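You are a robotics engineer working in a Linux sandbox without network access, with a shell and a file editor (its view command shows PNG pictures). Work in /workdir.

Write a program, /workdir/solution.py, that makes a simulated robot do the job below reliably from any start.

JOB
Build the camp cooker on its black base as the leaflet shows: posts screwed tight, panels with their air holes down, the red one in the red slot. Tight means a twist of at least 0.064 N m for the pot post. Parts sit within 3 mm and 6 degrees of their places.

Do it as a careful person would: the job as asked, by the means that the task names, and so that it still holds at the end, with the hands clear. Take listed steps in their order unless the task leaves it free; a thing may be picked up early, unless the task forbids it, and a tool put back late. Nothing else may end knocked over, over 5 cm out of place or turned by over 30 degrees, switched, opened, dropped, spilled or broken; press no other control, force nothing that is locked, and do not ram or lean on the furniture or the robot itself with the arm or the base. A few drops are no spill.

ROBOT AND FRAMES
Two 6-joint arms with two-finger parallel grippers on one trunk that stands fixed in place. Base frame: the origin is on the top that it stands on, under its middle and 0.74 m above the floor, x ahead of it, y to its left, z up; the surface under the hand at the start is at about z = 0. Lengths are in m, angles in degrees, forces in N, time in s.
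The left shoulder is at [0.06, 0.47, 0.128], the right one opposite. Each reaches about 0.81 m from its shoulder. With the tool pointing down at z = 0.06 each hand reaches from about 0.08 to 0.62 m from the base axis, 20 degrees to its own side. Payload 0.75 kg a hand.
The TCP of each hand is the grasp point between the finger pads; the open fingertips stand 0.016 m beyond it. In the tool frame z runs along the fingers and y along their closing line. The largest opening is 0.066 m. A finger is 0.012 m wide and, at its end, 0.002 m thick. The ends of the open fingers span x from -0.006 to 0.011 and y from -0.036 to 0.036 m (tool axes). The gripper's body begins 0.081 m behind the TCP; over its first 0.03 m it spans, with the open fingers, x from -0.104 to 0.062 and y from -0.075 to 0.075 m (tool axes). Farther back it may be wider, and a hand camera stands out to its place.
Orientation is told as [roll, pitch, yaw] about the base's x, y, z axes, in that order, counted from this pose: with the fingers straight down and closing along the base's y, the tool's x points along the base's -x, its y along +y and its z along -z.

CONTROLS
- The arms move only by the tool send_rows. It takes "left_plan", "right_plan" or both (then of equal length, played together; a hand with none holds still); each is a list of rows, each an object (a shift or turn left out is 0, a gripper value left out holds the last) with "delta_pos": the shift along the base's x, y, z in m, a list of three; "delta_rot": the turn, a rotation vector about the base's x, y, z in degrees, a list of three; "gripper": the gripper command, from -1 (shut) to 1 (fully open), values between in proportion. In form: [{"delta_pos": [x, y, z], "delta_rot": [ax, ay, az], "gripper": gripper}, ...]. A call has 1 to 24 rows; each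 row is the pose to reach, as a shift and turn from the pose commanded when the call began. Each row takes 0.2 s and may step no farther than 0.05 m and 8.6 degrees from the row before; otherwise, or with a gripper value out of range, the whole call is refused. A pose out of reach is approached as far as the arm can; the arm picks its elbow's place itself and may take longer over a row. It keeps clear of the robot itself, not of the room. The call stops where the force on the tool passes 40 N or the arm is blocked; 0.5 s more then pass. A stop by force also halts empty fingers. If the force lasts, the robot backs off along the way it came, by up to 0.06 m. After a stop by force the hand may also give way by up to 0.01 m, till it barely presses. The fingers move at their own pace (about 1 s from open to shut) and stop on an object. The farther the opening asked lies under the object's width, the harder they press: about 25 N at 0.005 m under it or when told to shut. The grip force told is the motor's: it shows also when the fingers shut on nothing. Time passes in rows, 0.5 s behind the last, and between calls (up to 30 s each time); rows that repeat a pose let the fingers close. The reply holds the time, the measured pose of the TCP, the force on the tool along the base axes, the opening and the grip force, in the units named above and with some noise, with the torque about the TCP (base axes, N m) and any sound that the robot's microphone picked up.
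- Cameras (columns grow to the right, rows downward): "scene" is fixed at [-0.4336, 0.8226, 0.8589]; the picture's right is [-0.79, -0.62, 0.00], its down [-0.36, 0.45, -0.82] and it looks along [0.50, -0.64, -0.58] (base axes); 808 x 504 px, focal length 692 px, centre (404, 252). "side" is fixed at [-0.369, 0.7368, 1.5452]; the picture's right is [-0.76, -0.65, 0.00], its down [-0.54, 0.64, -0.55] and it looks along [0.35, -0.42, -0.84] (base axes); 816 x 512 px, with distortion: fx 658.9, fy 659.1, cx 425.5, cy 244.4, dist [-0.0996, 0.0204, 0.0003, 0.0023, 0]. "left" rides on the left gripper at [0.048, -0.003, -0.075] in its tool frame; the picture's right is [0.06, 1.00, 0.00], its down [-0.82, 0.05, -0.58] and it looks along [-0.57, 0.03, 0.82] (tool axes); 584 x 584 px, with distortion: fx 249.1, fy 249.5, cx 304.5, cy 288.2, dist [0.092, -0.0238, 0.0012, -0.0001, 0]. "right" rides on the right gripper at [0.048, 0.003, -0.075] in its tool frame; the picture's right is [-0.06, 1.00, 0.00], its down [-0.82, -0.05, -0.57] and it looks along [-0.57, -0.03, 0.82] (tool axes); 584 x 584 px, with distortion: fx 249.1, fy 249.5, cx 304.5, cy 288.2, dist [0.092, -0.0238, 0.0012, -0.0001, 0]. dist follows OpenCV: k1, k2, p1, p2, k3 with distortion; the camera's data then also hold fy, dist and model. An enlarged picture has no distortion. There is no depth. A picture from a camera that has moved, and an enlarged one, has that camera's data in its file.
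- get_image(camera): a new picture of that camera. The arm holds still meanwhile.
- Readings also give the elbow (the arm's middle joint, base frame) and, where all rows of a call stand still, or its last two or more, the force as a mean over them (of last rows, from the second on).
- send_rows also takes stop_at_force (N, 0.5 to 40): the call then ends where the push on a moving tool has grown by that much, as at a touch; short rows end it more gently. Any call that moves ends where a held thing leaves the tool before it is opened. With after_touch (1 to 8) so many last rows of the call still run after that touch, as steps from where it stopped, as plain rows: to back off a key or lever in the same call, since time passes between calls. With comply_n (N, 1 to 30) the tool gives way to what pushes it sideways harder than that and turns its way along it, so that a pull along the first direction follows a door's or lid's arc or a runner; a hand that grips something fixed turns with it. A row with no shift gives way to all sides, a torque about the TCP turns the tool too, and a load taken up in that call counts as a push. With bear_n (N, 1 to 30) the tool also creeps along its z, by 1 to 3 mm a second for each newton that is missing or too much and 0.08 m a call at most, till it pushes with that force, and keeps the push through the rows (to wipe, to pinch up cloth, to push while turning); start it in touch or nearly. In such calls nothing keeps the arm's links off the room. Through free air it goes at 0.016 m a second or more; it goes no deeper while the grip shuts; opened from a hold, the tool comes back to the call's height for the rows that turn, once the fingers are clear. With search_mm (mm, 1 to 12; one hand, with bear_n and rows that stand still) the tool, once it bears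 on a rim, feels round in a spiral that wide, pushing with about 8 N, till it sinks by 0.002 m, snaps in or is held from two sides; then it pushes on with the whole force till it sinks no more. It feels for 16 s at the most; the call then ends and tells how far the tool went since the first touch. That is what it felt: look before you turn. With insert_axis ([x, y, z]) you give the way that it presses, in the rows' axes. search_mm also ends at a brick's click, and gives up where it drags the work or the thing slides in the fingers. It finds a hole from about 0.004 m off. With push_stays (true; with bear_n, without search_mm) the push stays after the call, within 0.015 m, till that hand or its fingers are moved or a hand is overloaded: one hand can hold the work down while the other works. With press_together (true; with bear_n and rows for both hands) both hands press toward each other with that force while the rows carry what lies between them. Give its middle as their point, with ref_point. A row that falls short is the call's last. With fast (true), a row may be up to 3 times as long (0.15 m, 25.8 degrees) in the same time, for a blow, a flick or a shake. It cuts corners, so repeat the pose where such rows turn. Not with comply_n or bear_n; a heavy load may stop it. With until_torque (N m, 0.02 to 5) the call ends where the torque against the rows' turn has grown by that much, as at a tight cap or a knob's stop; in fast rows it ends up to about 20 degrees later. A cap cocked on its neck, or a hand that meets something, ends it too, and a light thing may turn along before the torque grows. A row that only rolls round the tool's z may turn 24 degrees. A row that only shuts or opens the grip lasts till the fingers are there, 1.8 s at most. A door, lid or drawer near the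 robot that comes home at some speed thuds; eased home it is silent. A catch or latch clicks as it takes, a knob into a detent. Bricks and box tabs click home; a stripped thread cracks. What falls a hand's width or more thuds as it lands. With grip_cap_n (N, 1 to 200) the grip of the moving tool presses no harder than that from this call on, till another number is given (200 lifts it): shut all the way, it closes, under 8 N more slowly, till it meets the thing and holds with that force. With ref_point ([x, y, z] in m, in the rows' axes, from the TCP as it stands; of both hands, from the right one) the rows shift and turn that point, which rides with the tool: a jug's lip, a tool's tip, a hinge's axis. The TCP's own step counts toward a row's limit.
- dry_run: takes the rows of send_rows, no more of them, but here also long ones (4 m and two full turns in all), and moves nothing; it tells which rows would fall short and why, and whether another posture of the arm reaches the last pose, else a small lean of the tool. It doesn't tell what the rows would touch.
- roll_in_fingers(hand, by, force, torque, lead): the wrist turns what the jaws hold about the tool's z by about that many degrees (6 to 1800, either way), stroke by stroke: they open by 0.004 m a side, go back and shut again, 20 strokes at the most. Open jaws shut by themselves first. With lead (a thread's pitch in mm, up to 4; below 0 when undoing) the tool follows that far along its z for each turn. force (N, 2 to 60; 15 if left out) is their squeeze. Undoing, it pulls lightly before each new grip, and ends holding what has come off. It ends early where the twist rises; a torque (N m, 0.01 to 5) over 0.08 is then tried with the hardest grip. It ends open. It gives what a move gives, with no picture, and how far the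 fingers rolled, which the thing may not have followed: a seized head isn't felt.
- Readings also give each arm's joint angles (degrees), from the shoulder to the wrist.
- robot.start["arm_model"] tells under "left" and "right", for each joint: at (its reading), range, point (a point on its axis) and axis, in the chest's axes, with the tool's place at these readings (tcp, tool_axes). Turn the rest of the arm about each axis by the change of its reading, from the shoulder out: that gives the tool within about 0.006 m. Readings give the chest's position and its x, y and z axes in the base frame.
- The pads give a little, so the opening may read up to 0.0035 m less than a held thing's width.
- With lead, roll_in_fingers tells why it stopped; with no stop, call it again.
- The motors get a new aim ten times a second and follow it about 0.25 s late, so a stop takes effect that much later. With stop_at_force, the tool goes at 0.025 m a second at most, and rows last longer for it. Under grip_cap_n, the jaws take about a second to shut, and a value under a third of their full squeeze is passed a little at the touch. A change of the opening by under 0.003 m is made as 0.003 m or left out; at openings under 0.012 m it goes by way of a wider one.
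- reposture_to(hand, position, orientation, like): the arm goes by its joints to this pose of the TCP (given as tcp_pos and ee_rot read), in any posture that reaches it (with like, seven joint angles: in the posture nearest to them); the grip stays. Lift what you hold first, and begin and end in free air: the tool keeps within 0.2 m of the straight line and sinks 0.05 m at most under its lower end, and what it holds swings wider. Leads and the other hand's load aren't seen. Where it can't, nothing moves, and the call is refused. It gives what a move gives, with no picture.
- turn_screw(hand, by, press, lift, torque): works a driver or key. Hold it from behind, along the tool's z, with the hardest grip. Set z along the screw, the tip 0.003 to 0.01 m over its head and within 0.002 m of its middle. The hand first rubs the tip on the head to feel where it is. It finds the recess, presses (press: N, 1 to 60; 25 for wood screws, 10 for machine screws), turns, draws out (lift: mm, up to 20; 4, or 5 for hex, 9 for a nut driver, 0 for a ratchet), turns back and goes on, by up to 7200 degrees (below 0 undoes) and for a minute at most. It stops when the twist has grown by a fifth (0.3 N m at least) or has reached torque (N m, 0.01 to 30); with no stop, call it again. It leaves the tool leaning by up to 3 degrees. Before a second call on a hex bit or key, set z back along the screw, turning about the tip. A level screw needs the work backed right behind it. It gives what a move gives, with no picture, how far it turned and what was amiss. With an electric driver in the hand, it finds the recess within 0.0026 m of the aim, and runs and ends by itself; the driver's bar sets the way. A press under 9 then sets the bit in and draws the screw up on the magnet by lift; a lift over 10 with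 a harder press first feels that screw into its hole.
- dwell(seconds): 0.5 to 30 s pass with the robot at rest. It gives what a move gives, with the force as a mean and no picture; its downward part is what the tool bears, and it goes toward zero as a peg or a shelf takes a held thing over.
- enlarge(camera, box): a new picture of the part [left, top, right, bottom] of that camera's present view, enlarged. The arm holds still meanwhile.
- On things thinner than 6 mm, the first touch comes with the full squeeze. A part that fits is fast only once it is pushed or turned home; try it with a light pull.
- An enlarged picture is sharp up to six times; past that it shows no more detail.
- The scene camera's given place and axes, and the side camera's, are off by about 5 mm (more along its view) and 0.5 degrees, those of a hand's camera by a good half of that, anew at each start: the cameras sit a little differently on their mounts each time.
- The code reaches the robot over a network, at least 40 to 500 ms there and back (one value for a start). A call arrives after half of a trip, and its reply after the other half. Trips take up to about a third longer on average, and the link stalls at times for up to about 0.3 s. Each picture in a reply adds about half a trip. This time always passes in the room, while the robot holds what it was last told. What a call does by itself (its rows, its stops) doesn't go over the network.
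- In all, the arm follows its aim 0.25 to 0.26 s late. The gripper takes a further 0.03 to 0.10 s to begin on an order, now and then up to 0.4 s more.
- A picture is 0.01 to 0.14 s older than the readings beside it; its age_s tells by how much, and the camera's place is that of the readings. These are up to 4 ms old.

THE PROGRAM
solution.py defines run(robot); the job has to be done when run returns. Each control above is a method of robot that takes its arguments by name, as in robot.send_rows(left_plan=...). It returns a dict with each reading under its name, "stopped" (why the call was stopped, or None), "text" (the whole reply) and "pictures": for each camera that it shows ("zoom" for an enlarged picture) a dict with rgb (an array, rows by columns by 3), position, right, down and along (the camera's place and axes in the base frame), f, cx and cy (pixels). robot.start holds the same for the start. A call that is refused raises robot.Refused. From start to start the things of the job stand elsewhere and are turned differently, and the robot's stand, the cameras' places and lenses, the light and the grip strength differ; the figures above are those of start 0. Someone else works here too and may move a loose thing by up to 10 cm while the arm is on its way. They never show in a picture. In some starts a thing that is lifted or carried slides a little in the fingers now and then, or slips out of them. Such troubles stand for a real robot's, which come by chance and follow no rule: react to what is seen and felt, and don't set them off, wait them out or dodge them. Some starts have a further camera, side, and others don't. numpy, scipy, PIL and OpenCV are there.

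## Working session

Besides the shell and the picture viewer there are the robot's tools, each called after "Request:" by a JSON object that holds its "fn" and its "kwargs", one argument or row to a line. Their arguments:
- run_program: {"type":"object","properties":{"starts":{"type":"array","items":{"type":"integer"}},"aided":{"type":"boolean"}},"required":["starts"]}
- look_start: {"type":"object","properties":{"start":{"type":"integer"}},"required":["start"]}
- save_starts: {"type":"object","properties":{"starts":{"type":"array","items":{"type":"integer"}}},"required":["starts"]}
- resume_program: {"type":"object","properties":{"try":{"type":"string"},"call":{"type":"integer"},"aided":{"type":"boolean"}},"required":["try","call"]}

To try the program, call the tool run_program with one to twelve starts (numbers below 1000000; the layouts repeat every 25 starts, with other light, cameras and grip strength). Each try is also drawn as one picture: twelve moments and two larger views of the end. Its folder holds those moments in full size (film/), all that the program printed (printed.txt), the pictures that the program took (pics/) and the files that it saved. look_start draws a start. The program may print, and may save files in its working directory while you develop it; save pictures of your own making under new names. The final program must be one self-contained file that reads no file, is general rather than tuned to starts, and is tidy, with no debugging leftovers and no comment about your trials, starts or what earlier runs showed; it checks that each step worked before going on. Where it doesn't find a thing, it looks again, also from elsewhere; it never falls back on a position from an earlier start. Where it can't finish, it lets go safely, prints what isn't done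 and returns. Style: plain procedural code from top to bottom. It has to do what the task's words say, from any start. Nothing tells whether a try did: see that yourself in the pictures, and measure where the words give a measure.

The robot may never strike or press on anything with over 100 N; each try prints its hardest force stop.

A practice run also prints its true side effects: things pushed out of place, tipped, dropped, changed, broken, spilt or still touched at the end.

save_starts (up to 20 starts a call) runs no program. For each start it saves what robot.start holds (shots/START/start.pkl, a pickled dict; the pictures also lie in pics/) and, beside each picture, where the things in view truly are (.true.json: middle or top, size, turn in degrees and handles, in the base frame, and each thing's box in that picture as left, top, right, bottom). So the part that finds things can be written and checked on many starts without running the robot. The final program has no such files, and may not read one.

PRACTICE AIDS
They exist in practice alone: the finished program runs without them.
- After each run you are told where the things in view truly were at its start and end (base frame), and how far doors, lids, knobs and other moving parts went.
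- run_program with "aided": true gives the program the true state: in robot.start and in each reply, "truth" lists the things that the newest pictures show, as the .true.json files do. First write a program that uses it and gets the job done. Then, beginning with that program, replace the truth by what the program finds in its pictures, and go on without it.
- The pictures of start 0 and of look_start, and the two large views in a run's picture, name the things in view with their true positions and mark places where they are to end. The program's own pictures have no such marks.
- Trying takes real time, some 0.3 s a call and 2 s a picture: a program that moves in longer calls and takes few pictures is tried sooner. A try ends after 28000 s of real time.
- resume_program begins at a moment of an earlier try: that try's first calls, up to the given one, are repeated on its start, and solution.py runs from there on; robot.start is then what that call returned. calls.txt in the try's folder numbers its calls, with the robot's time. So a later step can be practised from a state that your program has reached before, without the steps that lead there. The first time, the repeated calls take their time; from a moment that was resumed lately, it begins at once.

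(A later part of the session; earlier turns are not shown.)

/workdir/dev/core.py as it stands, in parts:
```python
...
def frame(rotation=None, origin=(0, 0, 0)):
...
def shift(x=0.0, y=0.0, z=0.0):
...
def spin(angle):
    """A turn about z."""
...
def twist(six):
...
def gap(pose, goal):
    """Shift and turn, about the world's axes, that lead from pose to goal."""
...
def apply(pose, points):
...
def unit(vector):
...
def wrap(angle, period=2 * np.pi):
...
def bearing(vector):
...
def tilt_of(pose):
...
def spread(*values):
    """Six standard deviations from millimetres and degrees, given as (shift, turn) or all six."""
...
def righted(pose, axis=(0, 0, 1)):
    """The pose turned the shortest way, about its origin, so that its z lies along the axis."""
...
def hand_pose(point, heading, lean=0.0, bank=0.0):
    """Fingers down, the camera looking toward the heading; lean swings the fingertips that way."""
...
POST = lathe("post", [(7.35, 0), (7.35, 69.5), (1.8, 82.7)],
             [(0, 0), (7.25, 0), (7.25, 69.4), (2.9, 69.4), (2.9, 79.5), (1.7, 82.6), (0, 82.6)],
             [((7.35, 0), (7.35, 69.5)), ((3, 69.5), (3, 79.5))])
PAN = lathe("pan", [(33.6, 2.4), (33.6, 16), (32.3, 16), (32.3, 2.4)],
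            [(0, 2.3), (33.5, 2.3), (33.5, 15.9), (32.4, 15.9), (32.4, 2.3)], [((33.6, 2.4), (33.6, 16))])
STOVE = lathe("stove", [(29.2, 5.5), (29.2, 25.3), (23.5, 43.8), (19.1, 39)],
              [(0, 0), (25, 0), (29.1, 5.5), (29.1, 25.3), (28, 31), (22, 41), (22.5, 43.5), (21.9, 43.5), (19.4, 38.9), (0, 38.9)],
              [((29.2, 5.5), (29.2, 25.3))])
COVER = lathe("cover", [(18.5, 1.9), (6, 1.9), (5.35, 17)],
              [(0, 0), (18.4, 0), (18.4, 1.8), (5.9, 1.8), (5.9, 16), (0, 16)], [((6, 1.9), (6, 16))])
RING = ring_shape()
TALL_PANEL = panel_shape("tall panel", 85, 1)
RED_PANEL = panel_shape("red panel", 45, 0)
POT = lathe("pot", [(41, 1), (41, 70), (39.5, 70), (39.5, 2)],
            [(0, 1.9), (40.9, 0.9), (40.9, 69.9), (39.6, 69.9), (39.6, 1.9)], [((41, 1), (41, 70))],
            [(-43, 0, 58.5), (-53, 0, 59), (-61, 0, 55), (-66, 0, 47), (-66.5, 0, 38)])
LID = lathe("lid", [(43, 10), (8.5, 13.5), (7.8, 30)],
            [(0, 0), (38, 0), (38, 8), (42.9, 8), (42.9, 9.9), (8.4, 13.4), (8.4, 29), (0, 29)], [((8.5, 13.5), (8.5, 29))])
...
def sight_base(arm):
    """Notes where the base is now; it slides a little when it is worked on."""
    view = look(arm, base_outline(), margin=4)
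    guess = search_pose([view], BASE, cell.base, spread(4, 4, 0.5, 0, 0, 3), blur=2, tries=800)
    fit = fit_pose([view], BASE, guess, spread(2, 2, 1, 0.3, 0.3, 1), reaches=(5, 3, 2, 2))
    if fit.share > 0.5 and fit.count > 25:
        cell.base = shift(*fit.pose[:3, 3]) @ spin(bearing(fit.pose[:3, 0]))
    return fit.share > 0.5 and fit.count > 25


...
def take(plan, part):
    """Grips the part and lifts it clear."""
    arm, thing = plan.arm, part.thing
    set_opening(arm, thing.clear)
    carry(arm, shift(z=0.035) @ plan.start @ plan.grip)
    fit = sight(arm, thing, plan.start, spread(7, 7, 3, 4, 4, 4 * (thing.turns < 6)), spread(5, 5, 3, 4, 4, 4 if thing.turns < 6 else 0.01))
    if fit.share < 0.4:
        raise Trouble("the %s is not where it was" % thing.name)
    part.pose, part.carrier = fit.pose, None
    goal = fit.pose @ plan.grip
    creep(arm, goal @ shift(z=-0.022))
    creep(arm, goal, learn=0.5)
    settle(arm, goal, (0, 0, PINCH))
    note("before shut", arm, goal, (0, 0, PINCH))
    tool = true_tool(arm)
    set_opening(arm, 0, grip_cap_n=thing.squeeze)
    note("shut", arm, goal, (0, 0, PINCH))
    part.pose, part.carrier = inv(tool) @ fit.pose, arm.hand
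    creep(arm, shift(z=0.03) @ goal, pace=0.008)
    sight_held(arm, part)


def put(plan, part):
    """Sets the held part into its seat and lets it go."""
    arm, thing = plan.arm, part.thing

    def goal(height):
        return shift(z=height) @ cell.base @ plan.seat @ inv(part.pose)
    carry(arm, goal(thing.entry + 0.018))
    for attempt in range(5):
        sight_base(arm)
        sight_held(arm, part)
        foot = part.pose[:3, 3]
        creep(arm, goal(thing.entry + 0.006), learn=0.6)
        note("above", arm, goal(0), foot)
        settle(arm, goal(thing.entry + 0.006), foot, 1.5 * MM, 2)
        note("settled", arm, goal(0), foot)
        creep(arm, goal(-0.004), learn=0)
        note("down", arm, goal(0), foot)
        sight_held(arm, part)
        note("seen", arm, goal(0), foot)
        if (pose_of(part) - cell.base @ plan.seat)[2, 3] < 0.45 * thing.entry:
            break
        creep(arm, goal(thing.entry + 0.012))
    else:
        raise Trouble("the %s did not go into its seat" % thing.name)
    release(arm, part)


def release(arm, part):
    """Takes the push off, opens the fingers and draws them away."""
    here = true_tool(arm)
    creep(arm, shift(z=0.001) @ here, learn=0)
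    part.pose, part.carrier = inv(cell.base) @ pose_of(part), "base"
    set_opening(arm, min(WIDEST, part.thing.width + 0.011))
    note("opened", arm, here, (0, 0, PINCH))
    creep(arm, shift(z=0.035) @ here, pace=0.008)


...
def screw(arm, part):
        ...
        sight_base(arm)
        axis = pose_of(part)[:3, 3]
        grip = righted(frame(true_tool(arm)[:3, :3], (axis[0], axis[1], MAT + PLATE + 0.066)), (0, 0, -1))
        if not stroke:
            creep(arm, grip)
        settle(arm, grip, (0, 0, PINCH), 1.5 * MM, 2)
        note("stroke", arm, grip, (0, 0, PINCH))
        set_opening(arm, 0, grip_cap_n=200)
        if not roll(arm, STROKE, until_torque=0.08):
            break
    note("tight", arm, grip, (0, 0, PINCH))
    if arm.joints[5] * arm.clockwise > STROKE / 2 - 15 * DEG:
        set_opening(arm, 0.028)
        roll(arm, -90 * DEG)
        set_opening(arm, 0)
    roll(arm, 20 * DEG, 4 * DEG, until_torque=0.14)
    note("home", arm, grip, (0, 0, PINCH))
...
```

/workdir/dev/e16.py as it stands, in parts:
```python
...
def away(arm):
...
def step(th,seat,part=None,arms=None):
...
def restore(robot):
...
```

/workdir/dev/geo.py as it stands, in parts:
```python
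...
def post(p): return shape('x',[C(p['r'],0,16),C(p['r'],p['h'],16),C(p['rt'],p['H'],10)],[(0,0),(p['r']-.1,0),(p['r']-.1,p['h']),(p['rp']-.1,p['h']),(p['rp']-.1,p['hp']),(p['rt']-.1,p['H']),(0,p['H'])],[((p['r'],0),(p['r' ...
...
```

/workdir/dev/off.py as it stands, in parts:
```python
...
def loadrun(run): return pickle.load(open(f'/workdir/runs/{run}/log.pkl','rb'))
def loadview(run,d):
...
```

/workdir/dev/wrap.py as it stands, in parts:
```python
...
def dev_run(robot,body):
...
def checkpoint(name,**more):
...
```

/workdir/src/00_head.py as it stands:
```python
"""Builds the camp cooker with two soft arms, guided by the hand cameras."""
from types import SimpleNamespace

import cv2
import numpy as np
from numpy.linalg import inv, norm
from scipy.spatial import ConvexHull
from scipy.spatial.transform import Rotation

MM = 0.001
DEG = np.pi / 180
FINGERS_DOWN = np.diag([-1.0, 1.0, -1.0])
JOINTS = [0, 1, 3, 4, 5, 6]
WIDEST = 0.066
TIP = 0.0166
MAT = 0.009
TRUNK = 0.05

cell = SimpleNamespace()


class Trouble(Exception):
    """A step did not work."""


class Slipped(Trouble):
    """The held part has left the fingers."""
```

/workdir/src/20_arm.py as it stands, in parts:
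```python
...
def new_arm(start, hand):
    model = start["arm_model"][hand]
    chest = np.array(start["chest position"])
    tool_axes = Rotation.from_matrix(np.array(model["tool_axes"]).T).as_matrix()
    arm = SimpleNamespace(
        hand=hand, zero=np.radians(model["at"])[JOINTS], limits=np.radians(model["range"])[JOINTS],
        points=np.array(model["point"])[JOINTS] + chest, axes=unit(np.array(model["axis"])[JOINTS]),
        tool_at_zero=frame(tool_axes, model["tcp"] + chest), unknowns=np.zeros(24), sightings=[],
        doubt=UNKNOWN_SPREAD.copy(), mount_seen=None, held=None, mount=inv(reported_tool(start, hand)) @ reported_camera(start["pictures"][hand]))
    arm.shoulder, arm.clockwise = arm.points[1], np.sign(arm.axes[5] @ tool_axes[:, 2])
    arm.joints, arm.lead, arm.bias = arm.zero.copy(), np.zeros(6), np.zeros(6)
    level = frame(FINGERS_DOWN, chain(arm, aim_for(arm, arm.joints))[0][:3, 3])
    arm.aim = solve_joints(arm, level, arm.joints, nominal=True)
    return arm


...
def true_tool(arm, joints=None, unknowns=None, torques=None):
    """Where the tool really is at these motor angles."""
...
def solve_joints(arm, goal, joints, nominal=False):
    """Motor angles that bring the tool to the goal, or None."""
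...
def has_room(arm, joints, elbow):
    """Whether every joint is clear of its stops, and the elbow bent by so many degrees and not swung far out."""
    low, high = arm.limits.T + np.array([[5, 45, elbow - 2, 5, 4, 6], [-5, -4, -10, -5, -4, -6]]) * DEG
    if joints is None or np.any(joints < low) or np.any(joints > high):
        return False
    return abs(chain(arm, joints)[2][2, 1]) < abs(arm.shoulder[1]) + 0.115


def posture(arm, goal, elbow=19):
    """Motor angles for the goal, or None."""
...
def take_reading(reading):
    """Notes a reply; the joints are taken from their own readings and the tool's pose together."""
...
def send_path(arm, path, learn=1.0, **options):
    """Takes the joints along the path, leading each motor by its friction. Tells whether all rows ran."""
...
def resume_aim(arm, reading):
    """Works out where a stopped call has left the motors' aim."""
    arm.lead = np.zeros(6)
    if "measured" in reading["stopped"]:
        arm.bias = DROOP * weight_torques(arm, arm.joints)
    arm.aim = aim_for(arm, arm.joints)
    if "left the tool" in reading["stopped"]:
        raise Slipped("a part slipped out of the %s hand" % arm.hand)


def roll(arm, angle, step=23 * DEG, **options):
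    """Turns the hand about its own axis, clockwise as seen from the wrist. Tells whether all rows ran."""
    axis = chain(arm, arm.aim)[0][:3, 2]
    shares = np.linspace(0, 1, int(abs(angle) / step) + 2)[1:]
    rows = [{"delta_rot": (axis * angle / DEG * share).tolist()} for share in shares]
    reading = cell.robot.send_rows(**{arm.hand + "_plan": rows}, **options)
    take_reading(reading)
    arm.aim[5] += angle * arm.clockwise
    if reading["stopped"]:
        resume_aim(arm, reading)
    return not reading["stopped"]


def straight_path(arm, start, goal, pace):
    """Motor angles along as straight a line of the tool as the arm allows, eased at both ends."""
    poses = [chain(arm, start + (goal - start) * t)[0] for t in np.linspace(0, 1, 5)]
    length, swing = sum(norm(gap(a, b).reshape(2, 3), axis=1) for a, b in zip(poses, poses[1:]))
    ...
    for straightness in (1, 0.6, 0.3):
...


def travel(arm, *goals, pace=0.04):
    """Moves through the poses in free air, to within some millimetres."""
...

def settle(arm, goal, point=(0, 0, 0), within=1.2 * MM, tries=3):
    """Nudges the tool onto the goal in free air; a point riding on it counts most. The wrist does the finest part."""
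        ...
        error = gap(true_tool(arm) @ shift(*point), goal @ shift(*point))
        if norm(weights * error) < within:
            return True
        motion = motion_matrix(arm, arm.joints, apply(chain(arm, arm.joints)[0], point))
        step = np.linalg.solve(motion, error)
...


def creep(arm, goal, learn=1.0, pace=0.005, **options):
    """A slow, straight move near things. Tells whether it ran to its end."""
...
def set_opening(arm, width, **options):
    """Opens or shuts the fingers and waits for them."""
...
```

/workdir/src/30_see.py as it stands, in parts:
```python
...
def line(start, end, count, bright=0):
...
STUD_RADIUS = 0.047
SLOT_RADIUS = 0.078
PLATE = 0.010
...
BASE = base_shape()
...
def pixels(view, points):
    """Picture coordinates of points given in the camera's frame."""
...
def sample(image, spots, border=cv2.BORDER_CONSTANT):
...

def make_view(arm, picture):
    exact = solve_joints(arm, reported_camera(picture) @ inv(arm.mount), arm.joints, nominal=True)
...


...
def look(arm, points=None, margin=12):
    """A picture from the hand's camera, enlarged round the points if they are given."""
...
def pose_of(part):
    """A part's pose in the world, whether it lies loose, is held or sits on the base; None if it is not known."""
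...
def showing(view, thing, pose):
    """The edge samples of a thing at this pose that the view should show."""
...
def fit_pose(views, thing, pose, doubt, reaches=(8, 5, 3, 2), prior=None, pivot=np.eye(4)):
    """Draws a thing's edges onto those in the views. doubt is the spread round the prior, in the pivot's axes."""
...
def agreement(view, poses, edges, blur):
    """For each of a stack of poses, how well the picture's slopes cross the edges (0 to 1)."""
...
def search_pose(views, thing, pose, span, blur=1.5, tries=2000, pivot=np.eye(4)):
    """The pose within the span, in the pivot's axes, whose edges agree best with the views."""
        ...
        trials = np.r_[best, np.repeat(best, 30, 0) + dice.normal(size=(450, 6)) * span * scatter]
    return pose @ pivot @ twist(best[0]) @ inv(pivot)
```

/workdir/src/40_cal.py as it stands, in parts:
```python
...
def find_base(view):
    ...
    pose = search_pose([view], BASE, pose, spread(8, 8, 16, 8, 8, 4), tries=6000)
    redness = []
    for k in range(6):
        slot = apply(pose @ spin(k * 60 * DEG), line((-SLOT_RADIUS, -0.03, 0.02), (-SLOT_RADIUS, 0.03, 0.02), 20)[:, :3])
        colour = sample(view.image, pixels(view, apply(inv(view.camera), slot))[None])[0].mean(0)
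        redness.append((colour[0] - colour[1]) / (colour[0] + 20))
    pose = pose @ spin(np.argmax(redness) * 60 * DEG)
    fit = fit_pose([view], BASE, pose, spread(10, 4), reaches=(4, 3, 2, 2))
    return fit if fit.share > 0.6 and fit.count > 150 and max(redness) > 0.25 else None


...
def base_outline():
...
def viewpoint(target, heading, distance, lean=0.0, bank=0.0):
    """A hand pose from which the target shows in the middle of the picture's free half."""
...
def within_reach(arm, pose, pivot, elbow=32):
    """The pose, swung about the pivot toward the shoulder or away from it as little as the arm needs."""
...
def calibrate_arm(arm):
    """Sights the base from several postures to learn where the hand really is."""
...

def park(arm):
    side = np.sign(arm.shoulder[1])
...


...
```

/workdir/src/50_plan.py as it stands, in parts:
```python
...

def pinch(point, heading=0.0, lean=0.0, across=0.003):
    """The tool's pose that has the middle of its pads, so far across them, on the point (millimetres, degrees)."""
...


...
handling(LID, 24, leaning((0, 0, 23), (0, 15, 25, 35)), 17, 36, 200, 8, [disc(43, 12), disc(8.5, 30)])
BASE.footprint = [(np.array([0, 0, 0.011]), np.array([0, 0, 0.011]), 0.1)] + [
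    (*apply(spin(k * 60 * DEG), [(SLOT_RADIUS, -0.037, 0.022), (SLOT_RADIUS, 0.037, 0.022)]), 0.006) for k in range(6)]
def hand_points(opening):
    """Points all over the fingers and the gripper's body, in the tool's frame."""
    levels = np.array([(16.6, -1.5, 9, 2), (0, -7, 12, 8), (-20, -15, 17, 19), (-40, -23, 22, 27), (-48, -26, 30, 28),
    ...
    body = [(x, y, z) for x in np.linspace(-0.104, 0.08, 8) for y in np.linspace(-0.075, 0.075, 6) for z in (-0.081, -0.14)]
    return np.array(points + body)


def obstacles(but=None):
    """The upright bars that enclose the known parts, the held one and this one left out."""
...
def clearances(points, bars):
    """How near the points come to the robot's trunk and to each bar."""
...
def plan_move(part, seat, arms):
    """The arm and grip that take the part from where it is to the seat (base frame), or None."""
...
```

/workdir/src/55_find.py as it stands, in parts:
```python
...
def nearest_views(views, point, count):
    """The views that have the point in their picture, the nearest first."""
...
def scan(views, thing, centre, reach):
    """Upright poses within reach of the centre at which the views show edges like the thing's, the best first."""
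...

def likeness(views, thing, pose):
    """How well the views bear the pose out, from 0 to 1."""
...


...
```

```bash
cd /workdir && python3 - <<'Q'
p='src/00_head.py'; t=open(p).read()
t=t.replace('''class Slipped(Trouble):
    """The held part has left the fingers."""
''','''class Lost(Trouble):
    """A part is not where it was: somebody has moved it, or it has slipped out of the fingers."""
''').replace("TIP = 0.0166\n","TIP = 0.0166\nPAD = np.array([0.003, 0, 0.010])\n")
open(p,'w').write(t)

p='src/20_arm.py'; t=open(p).read()
t=t.replace('raise Slipped(','raise Lost(')
a=t.index('def roll('); b=t.index('def straight_path')
t=t[:a]+t[b:]
t=t.replace('''def settle(arm, goal, point=(0, 0, 0), within''','''def settle(arm, goal, point=PAD, within''')
t=t.replace('''        if norm(weights * error) < within:
            return True
''','''        if not within < norm(weights * error) < 0.015:
            break
''').replace(''' * free)
    return False
''',''' * free)
''')
t=t.replace(" mount_seen=None, held=None, mount="," mount_seen=None, mount=")
open(p,'w').write(t)

p='src/50_plan.py'; t=open(p).read()
a=t.index('def pinch'); b=t.index('BASE.footprint')
t=t[:a]+'''def pinch(point, heading=0.0, lean=0.0):
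    """The tool's pose that has the middle of its pads on the point (millimetres, degrees)."""
    return hand_pose(np.array(point) * MM, heading * DEG, lean * DEG) @ shift(*-PAD)


def handling(thing, turns, grips, footprint, width, clear, entry, slack=4.0, squeeze=200):
    """How a kind of part is handled; lengths are in millimetres.

    turns: in how many turns about its axis it looks the same. grips: (tool pose, cost) in its frame.
    footprint: upright bars (end, end, radius, top) that enclose it. width, clear: the opening that holds it and the one
    that passes round it. entry: how far above its seat it first meets it. slack: how far beside its seat it may be let go.
    """
    vars(thing).update(turns=turns, grips=grips, width=width * MM, clear=clear * MM, entry=entry * MM, slack=slack * MM,
                       squeeze=squeeze, top=footprint[0][3] * MM, height=max(bar[3] for bar in footprint) * MM,
                       footprint=[(np.r_[a, top] * MM, np.r_[b, top] * MM, r * MM) for a, b, r, top in footprint])


def disc(radius, top):
    return (0, 0), (0, 0), radius, top


def leaning(z, leans, offsets=(0,)):
    return [(pinch((x, 0, z), 0, lean), 0.06 * abs(lean) + 0.1 * abs(x)) for lean in leans for x in offsets]


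def wall_grips(radius, z, azimuths, leans):
    return [(spin(azimuth * DEG) @ pinch((radius, 0, z), heading, lean), 0.08 * abs(lean))
            for azimuth in azimuths for heading in (90, -90) for lean in leans]


TABS = [(*apply(spin(k * DEG), [(52, -9, 0), (52, 9, 0)])[:, :2], 1.5, 22) for k in (60, 180, 300)]
handling(POST, 24, leaning(56, (0, 10, 16, 22, 30)), [disc(7.5, 70), disc(3, 83)], width=14.5, clear=36, entry=5.5)
handling(PAN, 72, wall_grips(33, 11.5, [0], (-5, 0, 5)), [disc(34, 16)], width=1.3, clear=18, entry=4.5, slack=2.2)
handling(STOVE, 24, leaning(23, (-18, -12, 0, 12, 18)), [disc(29.5, 44)], width=58, clear=66, entry=14, slack=1.5, squeeze=12)
handling(COVER, 24, leaning(11, (0, 10, 20)), [disc(18.5, 2), disc(6, 17)], width=12, clear=26, entry=5, slack=1.8)
handling(RING, 3, wall_grips(51.8, 13.5, [60], (-12, 0, 12)), [disc(56, 4)] + TABS, width=2.6, clear=18, entry=13.5)
handling(TALL_PANEL, 2, leaning(77, range(-30, 31, 10)), [((-37, 0), (37, 0), 1.2, 85)], width=2, clear=22, entry=12)
handling(RED_PANEL, 2, leaning(39, (0, 15, 25, 35), (0, -12, -22)), [((-37, 0), (37, 0), 1.2, 45)],
         width=2, clear=20, entry=12, slack=1.8)
handling(POT, 1, wall_grips(40.3, 58, range(-120, 121, 30), (-12, 0, 12)), [disc(41, 70), ((-41, 0), (-67, 0), 3, 62)],
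         width=1.5, clear=20, entry=19, slack=1.4)
handling(LID, 24, leaning(23, (0, 15, 25, 35)), [disc(43, 12), disc(8.5, 30)], width=17, clear=36, entry=8)
'''+t[b:]
t=t.replace('''    return np.array(points + body)''','''    camera = [(0.048 + x, y, -0.072) for x in (-0.015, 0, 0.015) for y in (-0.018, 0, 0.018)]
    return np.array(points + body + camera)''').replace("Points all over the fingers and the gripper's body,","Points all over the fingers, the gripper's body and its camera,")
open(p,'w').write(t)

p='src/55_find.py'; t=open(p).read()
a=t.index('def likeness')
t=t[:a]+'''def redness(view, points):
    colour = np.median(sample(view.image, pixels(view, apply(inv(view.camera), points))[None])[0], 0)
    return (colour[0] - colour[1]) / (colour[0] + 20)


def likeness(views, thing, pose):
    """How well the views bear the pose out, from 0 to 1."""
    if thing.turns == 2:
        top_edge = apply(pose, line((-0.03, 0, thing.top - 0.002), (0.03, 0, thing.top - 0.002), 15)[:, :3])
        if (max(redness(view, top_edge) for view in views) > 0.4) != (thing is RED_PANEL):
            return 0.0
    shown = [(view, showing(view, thing, pose)) for view in views]
    total = sum(len(edges) * agreement(view, pose[None], edges, 0.8)[0] for view, edges in shown if len(edges))
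    return total / (sum(len(edges) for _, edges in shown) + 15)


def examine(views, thing, pose):
    """Works a rough pose out fully. Gives its likeness and the pose."""
    views, pivot = nearest_views(views, pose[:3, 3], 3), shift(z=thing.top)
    if not views:
        return 0.0, pose
    span = spread(18, 5, 3, 7, 2, 7) if thing.turns == 2 else spread(7, 7, 9, *[7 if thing.top > 0.04 else 16] * 2, 0)
    pose = search_pose(views, thing, pose, span, 1.3, 3000, pivot)
    if thing.turns in (1, 3):
        turned = [pose @ spin(yaw) for yaw in np.arange(0, 360 / thing.turns, 3) * DEG]
        pose = max(turned, key=lambda option: likeness(views, thing, option))
    pose = fit_pose(views, thing, pose, loose_doubt(thing), (3, 2, 2), pivot=pivot).pose
    return likeness(views, thing, pose), pose


def loose_doubt(thing):
    return spread(4, 4, 3, 4, 4, 4 if thing.turns < 6 else 0.01)


def is_free(thing, pose):
    """Whether a thing at this pose would stand clear of the base and of the parts already known."""
    a, b, radius = thing.footprint[0]
    return clearances(apply(pose, np.linspace(a, b, 5)) * [1, 1, 0], obstacles()).min() > max(radius - 0.012, 0.008)


def find(views, thing, centre=np.zeros(3), reach=1.0):
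    """Gives poses to the missing parts of one kind, as far as the views show them."""
    missing = [part for part in cell.parts if part.thing is thing and part.pose is None]
    rough, examined = scan(views, thing, centre, reach) if missing else [], {}
    for part in missing:
        chosen = []
        for k, pose in enumerate(rough):
            if len(chosen) < 6 and all(norm(pose[:2, 3] - rough[j][:2, 3]) > 0.025 for j in chosen) and is_free(thing, pose):
                chosen.append(k)
        examined.update({k: examine(views, thing, rough[k]) for k in chosen if k not in examined})
        merit, pose = max((entry for entry in examined.values() if is_free(thing, entry[1])), key=lambda entry: entry[0], default=(0, None))
        if merit < (0.3 if len(missing) > 1 or thing in (POST, TALL_PANEL, RED_PANEL) else 0.38):
            return
        part.pose, part.carrier = pose, None


def look_down(arm, spot, swing=0.0):
    """A wide picture of the mat round the spot."""
    target = np.r_[spot[:2], MAT]
    carry(arm, within_reach(arm, viewpoint(target, bearing(target - arm.shoulder) + swing, 0.32, -10 * DEG), target))
    return look(arm)


def survey(arm, swing=0.0):
    """Pictures of this arm's half of the mat."""
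    side = np.sign(arm.shoulder[1])
    take_turn(arm)
    set_opening(arm, WIDEST)
    return [look_down(arm, (x, y * side), swing) for x, y in ((0.2, 0.08), (0.36, 0.15), (0.36, 0.34), (0.19, 0.34))]


def look_for(part, spot):
    """Looks for a part round the spot where it was last, then all over the mat from new sides."""
    part.pose, part.carrier = None, None
    if spot is not None:
        arm = min(cell.arms, key=lambda arm: norm(arm.shoulder - spot))
        take_turn(arm)
        set_opening(arm, WIDEST)
        find([look_down(arm, spot, swing * DEG) for swing in (-40, 40)], part.thing, spot, 0.17)
    for swing in (25, -25):
        if part.pose is None:
            find([view for arm in cell.arms for view in survey(arm, swing * DEG)], part.thing)
    if part.pose is None:
        raise Trouble("the %s was not found" % part.thing.name)


'''
t=t.replace("if merit < (0.3 if len(missing) > 1 or thing in (POST, TALL_PANEL, RED_PANEL) else 0.38):","if merit < (0.3 if thing is POST or thing.turns == 2 else 0.38):")
open(p,'w').write(t)

p='src/40_cal.py'; t=open(p).read()
t=t.replace('''    redness = []
    for k in range(6):
        slot = apply(pose @ spin(k * 60 * DEG), line((-SLOT_RADIUS, -0.03, 0.02), (-SLOT_RADIUS, 0.03, 0.02), 20)[:, :3])
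        colour = sample(view.image, pixels(view, apply(inv(view.camera), slot))[None])[0].mean(0)
        redness.append((colour[0] - colour[1]) / (colour[0] + 20))
    pose = pose @ spin(np.argmax(redness) * 60 * DEG)
''','''    slot = line((-SLOT_RADIUS, -0.03, 0.02), (-SLOT_RADIUS, 0.03, 0.02), 20)[:, :3]
    reds = [redness(view, apply(pose @ spin(k * 60 * DEG), slot)) for k in range(6)]
    pose = pose @ spin(np.argmax(reds) * 60 * DEG)
''').replace("max(redness) > 0.25","max(reds) > 0.25")
a=t.index('def park(arm)')
t=t[:a]
open(p,'w').write(t)
p='src/55_find.py'; t=open(p).read()
a=t.index('def redness'); b=t.index('def likeness'); red=t[a:b]; t=t[:a]+t[b:]; open(p,'w').write(t)
p='src/30_see.py'; t=open(p).read(); t=t.replace('def make_view(',red+'def make_view(')
t=t.replace('''    return pose @ pivot @ twist(best[0]) @ inv(pivot)
''','''    return pose @ pivot @ twist(best[0]) @ inv(pivot)


''').rstrip()+'\n\n\n'
open(p,'w').write(t)
Q
cat >> src/50_plan.py <<'Q'
def aloft(arm, tool):
    """The pose raised till the hand and what it holds pass over everything."""
    points = [apply(part.pose, part.thing.edges[:, :3] * [1, 1, 0]) for part in cell.parts if part.carrier == arm.hand]
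    points = apply(tool, np.concatenate(points + [[(0, 0, TIP)]]))
    lowest = points[points[:, 2].argmin()]
    tops = [max(a[2], b[2]) for a, b, _ in obstacles()] if cell.base is not None else []
    rise = max(0.0, max(tops + [MAT + TALL_PANEL.height]) + 0.02 - lowest[2])
    raised = shift(z=rise) @ tool
    return raised if posture(arm, raised) is not None else within_reach(arm, raised, lowest + [0, 0, rise], elbow=22)


def carry(arm, goal):
    """Goes up, across and down to the goal."""
    here = true_tool(arm)
    if norm(gap(here, goal)[:2]) < 0.015 and norm(gap(here, goal)[3:]) < 20 * DEG:
        return travel(arm, goal)
    stops = [stop for stop, end in ((aloft(arm, here), here), (aloft(arm, goal), goal)) if stop[2, 3] > end[2, 3] + 0.003]
    travel(arm, *stops, goal)


def park(arm):
    side = np.sign(arm.shoulder[1])
    carry(arm, hand_pose((0.30, 0.36 * side, 0.22), -side * 30 * DEG))


def take_turn(arm):
    """Gets the other arm out of this one's way."""
    for other in cell.arms:
        if other is not arm and true_tool(other)[1, 3] * np.sign(other.shoulder[1]) < 0.3:
            park(other)


Q
cat > src/60_move.py <<'Q'
# ---------------------------------------------------------------- taking and putting


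def sight_base(arm):
    """Notes where the base is now; it slides a little when it is worked on."""
    view = look(arm, base_outline(), margin=4)
    guess = search_pose([view], BASE, cell.base, spread(4, 4, 0.5, 0, 0, 3), blur=2, tries=800)
    fit = fit_pose([view], BASE, guess, spread(2, 2, 1, 0.3, 0.3, 1), reaches=(5, 3, 2, 2))
    if fit.share > 0.55 and fit.count > 25:
        cell.base = shift(*fit.pose[:3, 3]) @ spin(bearing(fit.pose[:3, 0]))


def sight_standing(arm, thing, pose, off):
    """Looks closely at a part that should stand within so many millimetres of the pose. Gives its pose, or None."""
    view = look(arm, apply(pose, thing.edges[:, :3]), margin=25)
    if thing.turns == 2:
        pivot, span = np.eye(4), spread(off, off, 2, 8, 2, 3)
    else:
        pivot, span = shift(z=thing.top), spread(off, off, 3, off / 2, off / 2, 4 * (thing.turns < 6))
    guess = search_pose([view], thing, pose, span, 2.5, 6000, pivot)
    fit = fit_pose([view], thing, guess, loose_doubt(thing), pivot=shift(z=thing.top))
    return fit.pose if fit.share > 0.55 else None


def check_grip(arm, thing):
    if not max(0.4 * MM, thing.width - 0.005) < arm.opening < thing.width + 0.003:
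        raise Lost("the %s is not in the fingers" % thing.name)


def sight_held(arm, part):
    """Notes how the part sits in the fingers; it may have slid."""
    thing, pose = part.thing, pose_of(part)
    check_grip(arm, thing)
    view, pivot = look(arm, apply(pose, thing.edges[:, :3])), inv(part.pose) @ shift(*PAD)
    play = spread(2, 0.2, 2, 0.2, 3, 0.2) if thing.turns == 2 else spread(2, 1, 3, 4, 4, 2)
    for span in (play, 3 * play):
        fit = fit_pose([view], thing, search_pose([view], thing, pose, span, 3, pivot=pivot), play, prior=pose, pivot=pivot)
        if fit.share > 0.65:
            part.pose = inv(view.tool) @ fit.pose
            return


def clear_of(thing, grip):
    """How far above the grip the fingertips are clear of the part."""
    return max(0.03, thing.height + 0.014 - apply(grip, [0, 0, TIP])[2])


def take(plan, part):
    """Grips the part and lifts it clear."""
    arm, thing, pose = plan.arm, part.thing, plan.start
    lift = shift(z=clear_of(thing, plan.grip))
    take_turn(arm)
    set_opening(arm, thing.clear)
    goal = pose @ plan.grip
    for _ in range(3):
        carry(arm, lift @ goal)
        pose = sight_standing(arm, thing, pose, 8)
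        if pose is None:
            raise Lost("the %s is not where it was" % thing.name)
        part.pose, part.carrier = pose, None
        if thing.turns == 2:
            pose = righted(pose @ shift(z=thing.top - 0.015)) @ shift(z=0.015 - thing.top)
        goal = pose @ plan.grip
        if norm(gap(true_tool(arm), goal)[:2]) < 0.005:
            break
    creep(arm, goal, learn=0.5)
    settle(arm, goal)
    x, y, z = apply(inv(true_tool(arm)) @ goal, PAD) - PAD
    if norm([x, y, z]) > 0.005:
        creep(arm, lift @ goal)
        raise Trouble("the fingers did not get round the %s" % thing.name)
    set_opening(arm, 0, grip_cap_n=thing.squeeze)
    part.pose, part.carrier = shift(x, 0, z) @ inv(plan.grip), arm.hand
    check_grip(arm, thing)
    creep(arm, shift(z=0.03) @ goal, pace=0.008)
    sight_held(arm, part)


def off_seat(thing, pose, seat):
    """How far beside and above its seat a part is: a panel by its middle, a round part by its rim."""
    mark = [0, 0, thing.top / 2 if thing.turns == 2 else thing.top]
    offset = apply(pose, mark) - apply(seat, mark)
    return norm(offset[:2]), offset[2]


def put(plan, part):
    """Sets the held part into its seat. Where it lands on a rim it is lifted and tried again, a little to one side."""
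    arm, thing = plan.arm, part.thing

    def goal(height, aside=(0, 0)):
        return shift(*aside, height) @ cell.base @ plan.seat @ inv(part.pose)
    hover, blocked = thing.entry + 0.005, 0
    carry(arm, goal(thing.entry + 0.016))
    for attempt in range(16):
        sight_base(arm)
        sight_held(arm, part)
        aside = 0.0007 * max(0, blocked - 1) ** 0.5 * spin(2.4 * blocked)[:2, 0]
        creep(arm, goal(hover, aside), learn=0.6)
        settle(arm, goal(hover, aside), part.pose[:3, 3], 1.3 * MM, 2)
        creep(arm, goal(-0.003, aside), learn=0)
        sight_held(arm, part)
        beside, above = off_seat(thing, pose_of(part), cell.base @ plan.seat)
        if above > max(0.0025, 0.3 * thing.entry):
            blocked, hover = blocked + 1, thing.entry + 0.005
        elif beside > thing.slack + 0.1 * MM * attempt:
            hover = 0.005
        else:
            return
        creep(arm, goal(hover + 0.003, aside), learn=0.6)
    raise Trouble("the %s did not go into its seat" % thing.name)


def release(plan, part):
    """Takes the push off, opens the fingers and draws them away.

    A tall panel cannot stand by itself and would sag right across its slot, so it is left leaning lightly on the outer wall.
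    """
    arm, thing = plan.arm, part.thing
    if thing is TALL_PANEL:
        seat = cell.base @ shift(*0.003 * unit(plan.seat[:2, 3]), 0.002) @ plan.seat
        creep(arm, seat @ inv(part.pose), learn=0)
        settle(arm, seat @ inv(part.pose), PAD, 1.0 * MM, 4)
    else:
        creep(arm, shift(z=0.001) @ true_tool(arm), learn=0)
    here = true_tool(arm)
    part.pose, part.carrier = inv(cell.base) @ pose_of(part), "base"
    set_opening(arm, min(WIDEST, thing.width + 0.012))
    creep(arm, shift(z=clear_of(thing, plan.grip)) @ here, pace=0.008)


def is_seated(arm, part, seat):
    """Sights the part on the base and tells whether it sits as it should."""
    thing = part.thing
    sight_base(arm)
    pose = sight_standing(arm, thing, righted(pose_of(part) @ shift(z=thing.top)) @ shift(z=-thing.top), 4)
    if pose is None:
        raise Lost("the %s does not show in its seat" % thing.name)
    part.pose = inv(cell.base) @ pose
    beside, above = off_seat(thing, part.pose, seat)
    turned = abs(wrap(bearing(part.pose[:3, 0]) - bearing(seat[:3, 0]), 2 * np.pi / thing.turns)) * (thing.turns < 6)
    tilted = tilt_of(part.pose) > (3.6 if thing is TALL_PANEL else 5) * DEG
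    return beside < (4 if thing is POST else 2.5) * MM and above < 2.3 * MM and turned < 4 * DEG and not tilted


# ---------------------------------------------------------------- screwing

STROKE = 310 * DEG


def screwing_grip(arm, part, roll):
    """The hand upright on the post, its wrist rolled so far clockwise from the middle."""
    spot = np.r_[apply(cell.base, part.seat[:3, 3])[:2], cell.base[2, 3] + PLATE + 0.058]
    joints = posture(arm, hand_pose(spot, bearing(spot - arm.shoulder)) @ shift(*-PAD), elbow=16)
    if joints is None:
        raise Trouble("the %s hand cannot reach the post" % arm.hand)
    return hand_pose(spot, bearing(spot - arm.shoulder)) @ spin(roll - joints[5] * arm.clockwise) @ shift(*-PAD)


def roll_to(arm, part, roll, step=22 * DEG, **options):
    """Rolls the hand round the post. Tells whether it got there."""
    first, path = arm.joints[5] * arm.clockwise, [arm.joints]
    for angle in np.linspace(first, roll, int(abs(roll - first) / step) + 2)[1:]:
        path.append(solve_joints(arm, screwing_grip(arm, part, angle), path[-1]))
    return send_path(arm, path[1:], 0.5 * ("until_torque" not in options), fast=step > 8 * DEG, **options)


def grip_post(arm, part, roll):
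    """Opens, rolls back and takes the post anew in the middle of the pads."""
    set_opening(arm, 0.03)
    roll_to(arm, part, roll)
    sight_base(arm)
    settle(arm, screwing_grip(arm, part, roll), PAD, 1.5 * MM, 2)
    set_opening(arm, 0, grip_cap_n=POST.squeeze)
    check_grip(arm, POST)


def screw(part):
    """Screws a post that stands on its stud down, stroke by stroke, till the fingers slip on it."""
    arm = min(cell.arms, key=lambda arm: norm(arm.shoulder - pose_of(part)[:3, 3]))
    take_turn(arm)
    set_opening(arm, 0.03)
    carry(arm, shift(z=0.048) @ screwing_grip(arm, part, 0))
    if not is_seated(arm, part, part.seat):
        raise Trouble("the post does not stand on its stud")
    creep(arm, screwing_grip(arm, part, 0))
    tight = False
    for _ in range(12):
        grip_post(arm, part, -STROKE / 2)
        if roll_to(arm, part, STROKE / 2, until_torque=0.08):
            continue
        grip_post(arm, part, -25 * DEG)
        roll_to(arm, part, 25 * DEG, 5 * DEG, until_torque=0.25)
        tight = cell.reading[arm.hand + "_moment"][2] > 0.09 and arm.opening > POST.width - 0.0015
        if tight:
            break
    set_opening(arm, 0.03)
    creep(arm, shift(z=0.048) @ screwing_grip(arm, part, arm.joints[5] * arm.clockwise), pace=0.008)
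    if not (tight and is_seated(arm, part, shift(z=-THREAD) @ part.seat)):
        raise Trouble("the post did not get tight")


Q
cat > src/70_job.py <<'Q'
# ---------------------------------------------------------------- the job

THREAD = 0.004
KIT = [RING, POT, LID, STOVE, PAN, COVER] + [POST] * 3 + [TALL_PANEL] * 5 + [RED_PANEL]


def stud(angle):
    return spin(angle * DEG) @ shift(STUD_RADIUS, 0, PLATE + THREAD)


def slot(angle):
    return spin(angle * DEG) @ shift(SLOT_RADIUS, 0, PLATE) @ spin(90 * DEG)


def prepare(robot):
    """Calibrates both arms on the base and finds the parts."""
    cell.robot, cell.base, cell.anchored = robot, None, False
    cell.parts = [SimpleNamespace(thing=thing, pose=None, carrier=None, seat=None) for thing in KIT]
    cell.left, cell.right = cell.arms = [new_arm(robot.start, hand) for hand in ("left", "right")]
    take_reading(robot.start)
    views = []
    for arm in cell.arms:
        arm.lens = make_view(arm, robot.start["pictures"][arm.hand])
    for arm in (cell.right, cell.left):
        take_turn(arm)
        calibrate_arm(arm)
        views += survey(arm)
    for thing in {thing.name: thing for thing in KIT}.values():
        find(views, thing)


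def relay_plan(part, seat):
    """Where no one arm can do the move: the best first leg to an empty slot, from which the other arm can go on."""
    before, options = (part.pose, part.carrier), []
    for stopover in [slot(angle) for angle in range(0, 360, 60)] if part.thing.turns == 2 else []:
        if all(other.seat is None or norm((other.seat - stopover)[:3, 3]) > 0.01 for other in cell.parts):
            first = plan_move(part, stopover, cell.arms)
            part.pose, part.carrier = stopover, "base"
            second = first and plan_move(part, seat, cell.arms)
            part.pose, part.carrier = before
            options += [(first.cost + second.cost, first)] if second else []
    if not options:
        raise Trouble("no hand can bring the %s to its seat" % part.thing.name)
    return min(options, key=lambda option: option[0])[1]


def let_go(arm):
    """Opens the fingers and lifts them clear."""
    set_opening(arm, min(WIDEST, arm.opening + 0.016))
    carry(arm, aloft(arm, true_tool(arm)))


def fit_part(thing, seat, host=None):
    """Brings a loose part of this kind to its seat (base frame); on a host it follows the host's real place most of the way."""
    loose = [part for part in cell.parts if part.thing is thing and part.seat is None]
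    part = min(loose, key=lambda part: np.inf if part.pose is None else norm(gap(pose_of(part), cell.base)[:2]))
    aim = seat
    if host is not None:
        under = next(other for other in cell.parts if other.thing is host)
        aim = shift(*0.7 * apply(under.pose, [0, 0, host.top])[:2]) @ seat
    if part.pose is None:
        look_for(part, None)
    for attempt in range(7):
        direct = plan_move(part, aim, cell.arms)
        plan = direct or relay_plan(part, aim)
        try:
            take(plan, part)
            put(plan, part)
            release(plan, part)
            if is_seated(plan.arm, part, seat) and direct:
                part.seat = seat
                return
        except Lost as trouble:
            print(trouble)
            spot = pose_of(part)[:3, 3]
            part.pose, part.carrier = None, None
            let_go(plan.arm)
            look_for(part, spot)
        except Trouble as trouble:
            print(trouble)
            if part.carrier == plan.arm.hand:
                raise
    raise Trouble("the %s would not stay in its seat" % thing.name)


def screw_post(angle):
    screw(next(part for part in cell.parts if part.seat is not None and np.allclose(part.seat, stud(angle))))


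STEPS = [("post at %d degrees" % angle, fit_part, POST, stud(angle)) for angle in (-120, 0, 120)]
STEPS += [("tightening the post at %d degrees" % angle, screw_post, angle) for angle in (-120, 0, 120)]
STEPS += [("pan", fit_part, PAN, shift(z=PLATE)),
          ("stove", fit_part, STOVE, shift(z=PLATE + 0.0024), PAN),
          ("cover", fit_part, COVER, shift(z=PLATE + 0.0424), STOVE),
          ("ring", fit_part, RING, shift(z=PLATE + 0.07))]
STEPS += [("tall panel at %d degrees" % angle, fit_part, TALL_PANEL, slot(angle)) for angle in (-60, -120, 0, 60, 120)]
STEPS += [("red panel", fit_part, RED_PANEL, slot(180)),
          ("pot", fit_part, POT, shift(z=PLATE + 0.074) @ spin(90 * DEG)),
          ("lid", fit_part, LID, shift(z=PLATE + 0.136), POT)]


def run(robot):
    steps = list(STEPS)
    try:
        prepare(robot)
        while steps:
            _, action, *arguments = steps[0]
            action(*arguments)
            steps.pop(0)
    except (Trouble, robot.Refused) as trouble:
        print("Stopped: %s. Not done: %s." % (trouble, ", ".join(step[0] for step in steps)))
    for arm in cell.arms:
        park(arm)
Q
cat > dev/x3.py <<'Q'
# ---- whole-job tracing
import builtins
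TR=open('trace.txt','w')
def print(*a,**k):
    k.pop('file',None); builtins.print(*a,**k,file=TR,flush=True)
def say(*a): print(*a); builtins.print(*a)
def now(): return f'c{cell.robot.n} t{cell.reading["clock"]:.0f}'
def F(x): return '['+' '.join(f'{v:.1f}' for v in x)+']'
def _wrap(name,after=None,before=None):
    f=globals()[name]
    def g(*a,**k):
        if before: before(*a,**k)
        r=f(*a,**k)
        if after: after(r,*a,**k)
        return r
    globals()[name]=g
def _moved(tag):
    def h(r,arm,goal,*a,**k):
        p=a[0] if tag=='settle' and a else PAD
        print(f'   {tag:6s} {now()} off',F(-err(arm,goal,p)),'z %.1f'%(true_tool(arm)[2,3]*1e3),'F',F(arm.force))
    return h
_wrap('creep',_moved('creep')); _wrap('settle',_moved('settle'))
_wrap('set_opening',lambda r,arm,w,**k: print(f'   grip   {now()} {w*1e3:.0f} -> {arm.opening*1e3:.1f} {cell.reading[arm.hand+"_finger_force"]}N'))
_wrap('roll_to',lambda r,arm,part,roll,*a,**k: print(f'   roll   {now()} to {roll/DEG:.0f} at {arm.joints[5]*arm.clockwise/DEG:.0f} off',F(-err(arm,screwing_grip(arm,part,arm.joints[5]*arm.clockwise),PAD)),f'open {arm.opening*1e3:.1f} F',F(arm.force),'Mz',cell.reading[arm.hand+'_moment'][2]))
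_wrap('take',before=lambda plan,part: print(f' take {part.thing.name} {now()} {plan.arm.hand} cost {plan.cost:.1f} at',F(plan.start[:3,3]*1e3),'grip',F(apply(plan.grip,PAD)*1e3),f'lean {180-tilt_of(plan.grip)/DEG:.0f}'))
_wrap('put',before=lambda plan,part: print(f' put {now()}',F(plan.seat[:3,3]*1e3)))
_wrap('release',before=lambda plan,part: print(f' release {now()}'))
_wrap('look_for',before=lambda part,spot: say(f' look_for {part.thing.name} {now()}',spot),after=lambda r,part,spot: say('   found',F(part.pose[:3,3]*1e3),f'tilt {tilt_of(part.pose)/DEG:.0f}'))
_wrap('off_seat',lambda r,thing,pose,seat: print(f'   off_seat beside {r[0]*1e3:.1f} above {r[1]*1e3:.1f} tilt {tilt_of(pose)/DEG:.1f}'))
_wrap('is_seated',lambda r,arm,part,seat: (print(f' seated {r} {now()}'),rel(part.thing,seat)))
_wrap('examine',lambda r,views,thing,pose: print(f'   examine {thing.name} {r[0]:.2f}',F(r[1][:3,3]*1e3)))
NAMES={'pot post':POST,'priming pan':PAN,'red can stove':STOVE,'copper filler cover':COVER,'pot ring':RING,'tall windscreen panel':TALL_PANEL,'low windscreen panel':RED_PANEL,'blue brew pot':POT,'blue brew lid':LID}
def rel(name,seat):
    b=[t for t in cell.robot.truth or [] if t['name']=='cooker base']
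    if not b: return
    B=shift(*b[0]['centre'][:2],MAT)@spin((b[0]['yaw']+90)*DEG); T=[t for t in cell.robot.truth if NAMES.get(t['name']) is name]
    if T:
        t=min(T,key=lambda t:norm(apply(inv(B),t['centre'])[:2]-seat[:2,3])); print('   TRUTH',name.name,F((apply(inv(B),t['centre'])-seat[:3,3]-[0,0,t['size'][2]/2])*1e3),'yaw',t['yaw'],'tilt',t['tilt'],'base',b[0]['centre'],b[0]['yaw'],'panels',[x['tilt'] for x in cell.robot.truth if 'panel' in x['name'] and x['foot_top_z'][0]>0.015])
def body(robot):
    k=0
    try:
        if CK: k=restore(robot)['k']
        else:
            prepare(robot); say('missing',[p.thing.name for p in cell.parts if p.pose is None]); checkpoint('00',k=0)
        while k<min(len(STEPS),LAST):
            print('==',STEPS[k][0],now()); STEPS[k][1](*STEPS[k][2:]); k+=1; checkpoint('%02d'%k,k=k)
    except (Trouble,robot.Refused) as e:
        say('STOPPED at',k,STEPS[k][0],now(),repr(e)); traceback.print_exc(file=TR); return
    for arm in cell.arms: park(arm)
    say('finished',now())
LAST=99
def run(robot): dev_run(robot,body)
Q
dev/build.sh && sed -i 's/    if n==1: P=.*//' tmp/t1.py && cat > tmp/t3.py <<'Q'
import sys,time; sys.path.insert(0,'/workdir/dev')
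from off import *
NAMES={'pot ring':RING,'blue brew pot':POT,'blue brew lid':LID,'red can stove':STOVE,'priming pan':PAN,'copper filler cover':COVER,'pot post':POST,'tall windscreen panel':TALL_PANEL,'low windscreen panel':RED_PANEL}
for s in sys.argv[1:]:
    run=f'025_start{s}'; d=loadrun(run); X=d['extra']; views=[loadview(run,d['views'][i]) for i in X['ids']]; cell.base=X['base']
    cell.parts=[SimpleNamespace(thing=thing, pose=None, carrier=None, seat=None) for thing in KIT]
    b=X['T0']['cooker base'][0]; W=cell.base@inv(shift(b['centre'][0],b['centre'][1],MAT)@spin((b['yaw']+90)*DEG)); t=time.time(); out=[]
    for n,th in NAMES.items():
        find(views,th); T=np.array([apply(W,x['centre']) for x in X['T0'][n]]); h=X['T0'][n][0]['size'][2]/2
        e=lambda K: round(norm(T-apply(K,[-0.0145*(th is POT),0,h]),axis=1).min()*1e3)
        out.append(f'{th.name} {[None if p.pose is None else e(p.pose) for p in cell.parts if p.thing is th]}')
        if th in (POT,) : out.append('yaw %.0f'%(bearing([p for p in cell.parts if p.thing is th][0].pose[:3,0])/DEG))
        if th is RING : out.append('yaw %.0f'%(wrap(bearing([p for p in cell.parts if p.thing is th][0].pose[:3,0])-(X['T0'][n][0]['yaw']+90)*DEG,120*DEG)/DEG))
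    print(s,*out,round(time.time()-t))
Q
sed -i 's/if th in (POT,) :/if th is POT:/' tmp/t3.py; export OMP_NUM_THREADS=1; (python3 tmp/t3.py 101 102 104 > tmp/a.txt &  python3 tmp/t3.py 105 107 108 > tmp/b.txt; wait); cat tmp/a.txt tmp/b.txt
```

```text
101 ring [1] yaw 2 pot [3] yaw 80 lid [1] stove [1] pan [1] cover [1] post [1, 1, 1] tall panel [3, 1, 1, 1, None] red panel [1] 40
102 ring [2] yaw 0 pot [2] yaw 81 lid [2] stove [3] pan [2] cover [1] post [1, 5, 2] tall panel [1, 1, None, None, None] red panel [2] 35
104 ring [1] yaw 1 pot [1] yaw 90 lid [2] stove [1] pan [0] cover [1] post [1, 2, 3] tall panel [1, 1, 2, None, None] red panel [1] 37
105 ring [1] yaw 1 pot [1] yaw 91 lid [3] stove [2] pan [1] cover [0] post [6, 2, 7] tall panel [2, 2, None, None, None] red panel [3] 42
107 ring [1] yaw 0 pot [1] yaw 90 lid [1] stove [1] pan [2] cover [1] post [0, 1, 1] tall panel [0, 2, None, None, None] red panel [1] 36
108 ring [1] yaw 1 pot [2] yaw 96 lid [3] stove [2] pan [1] cover [0] post [2, 2, 4] tall panel [2, 2, 2, 2, None] red panel [2] 38
```

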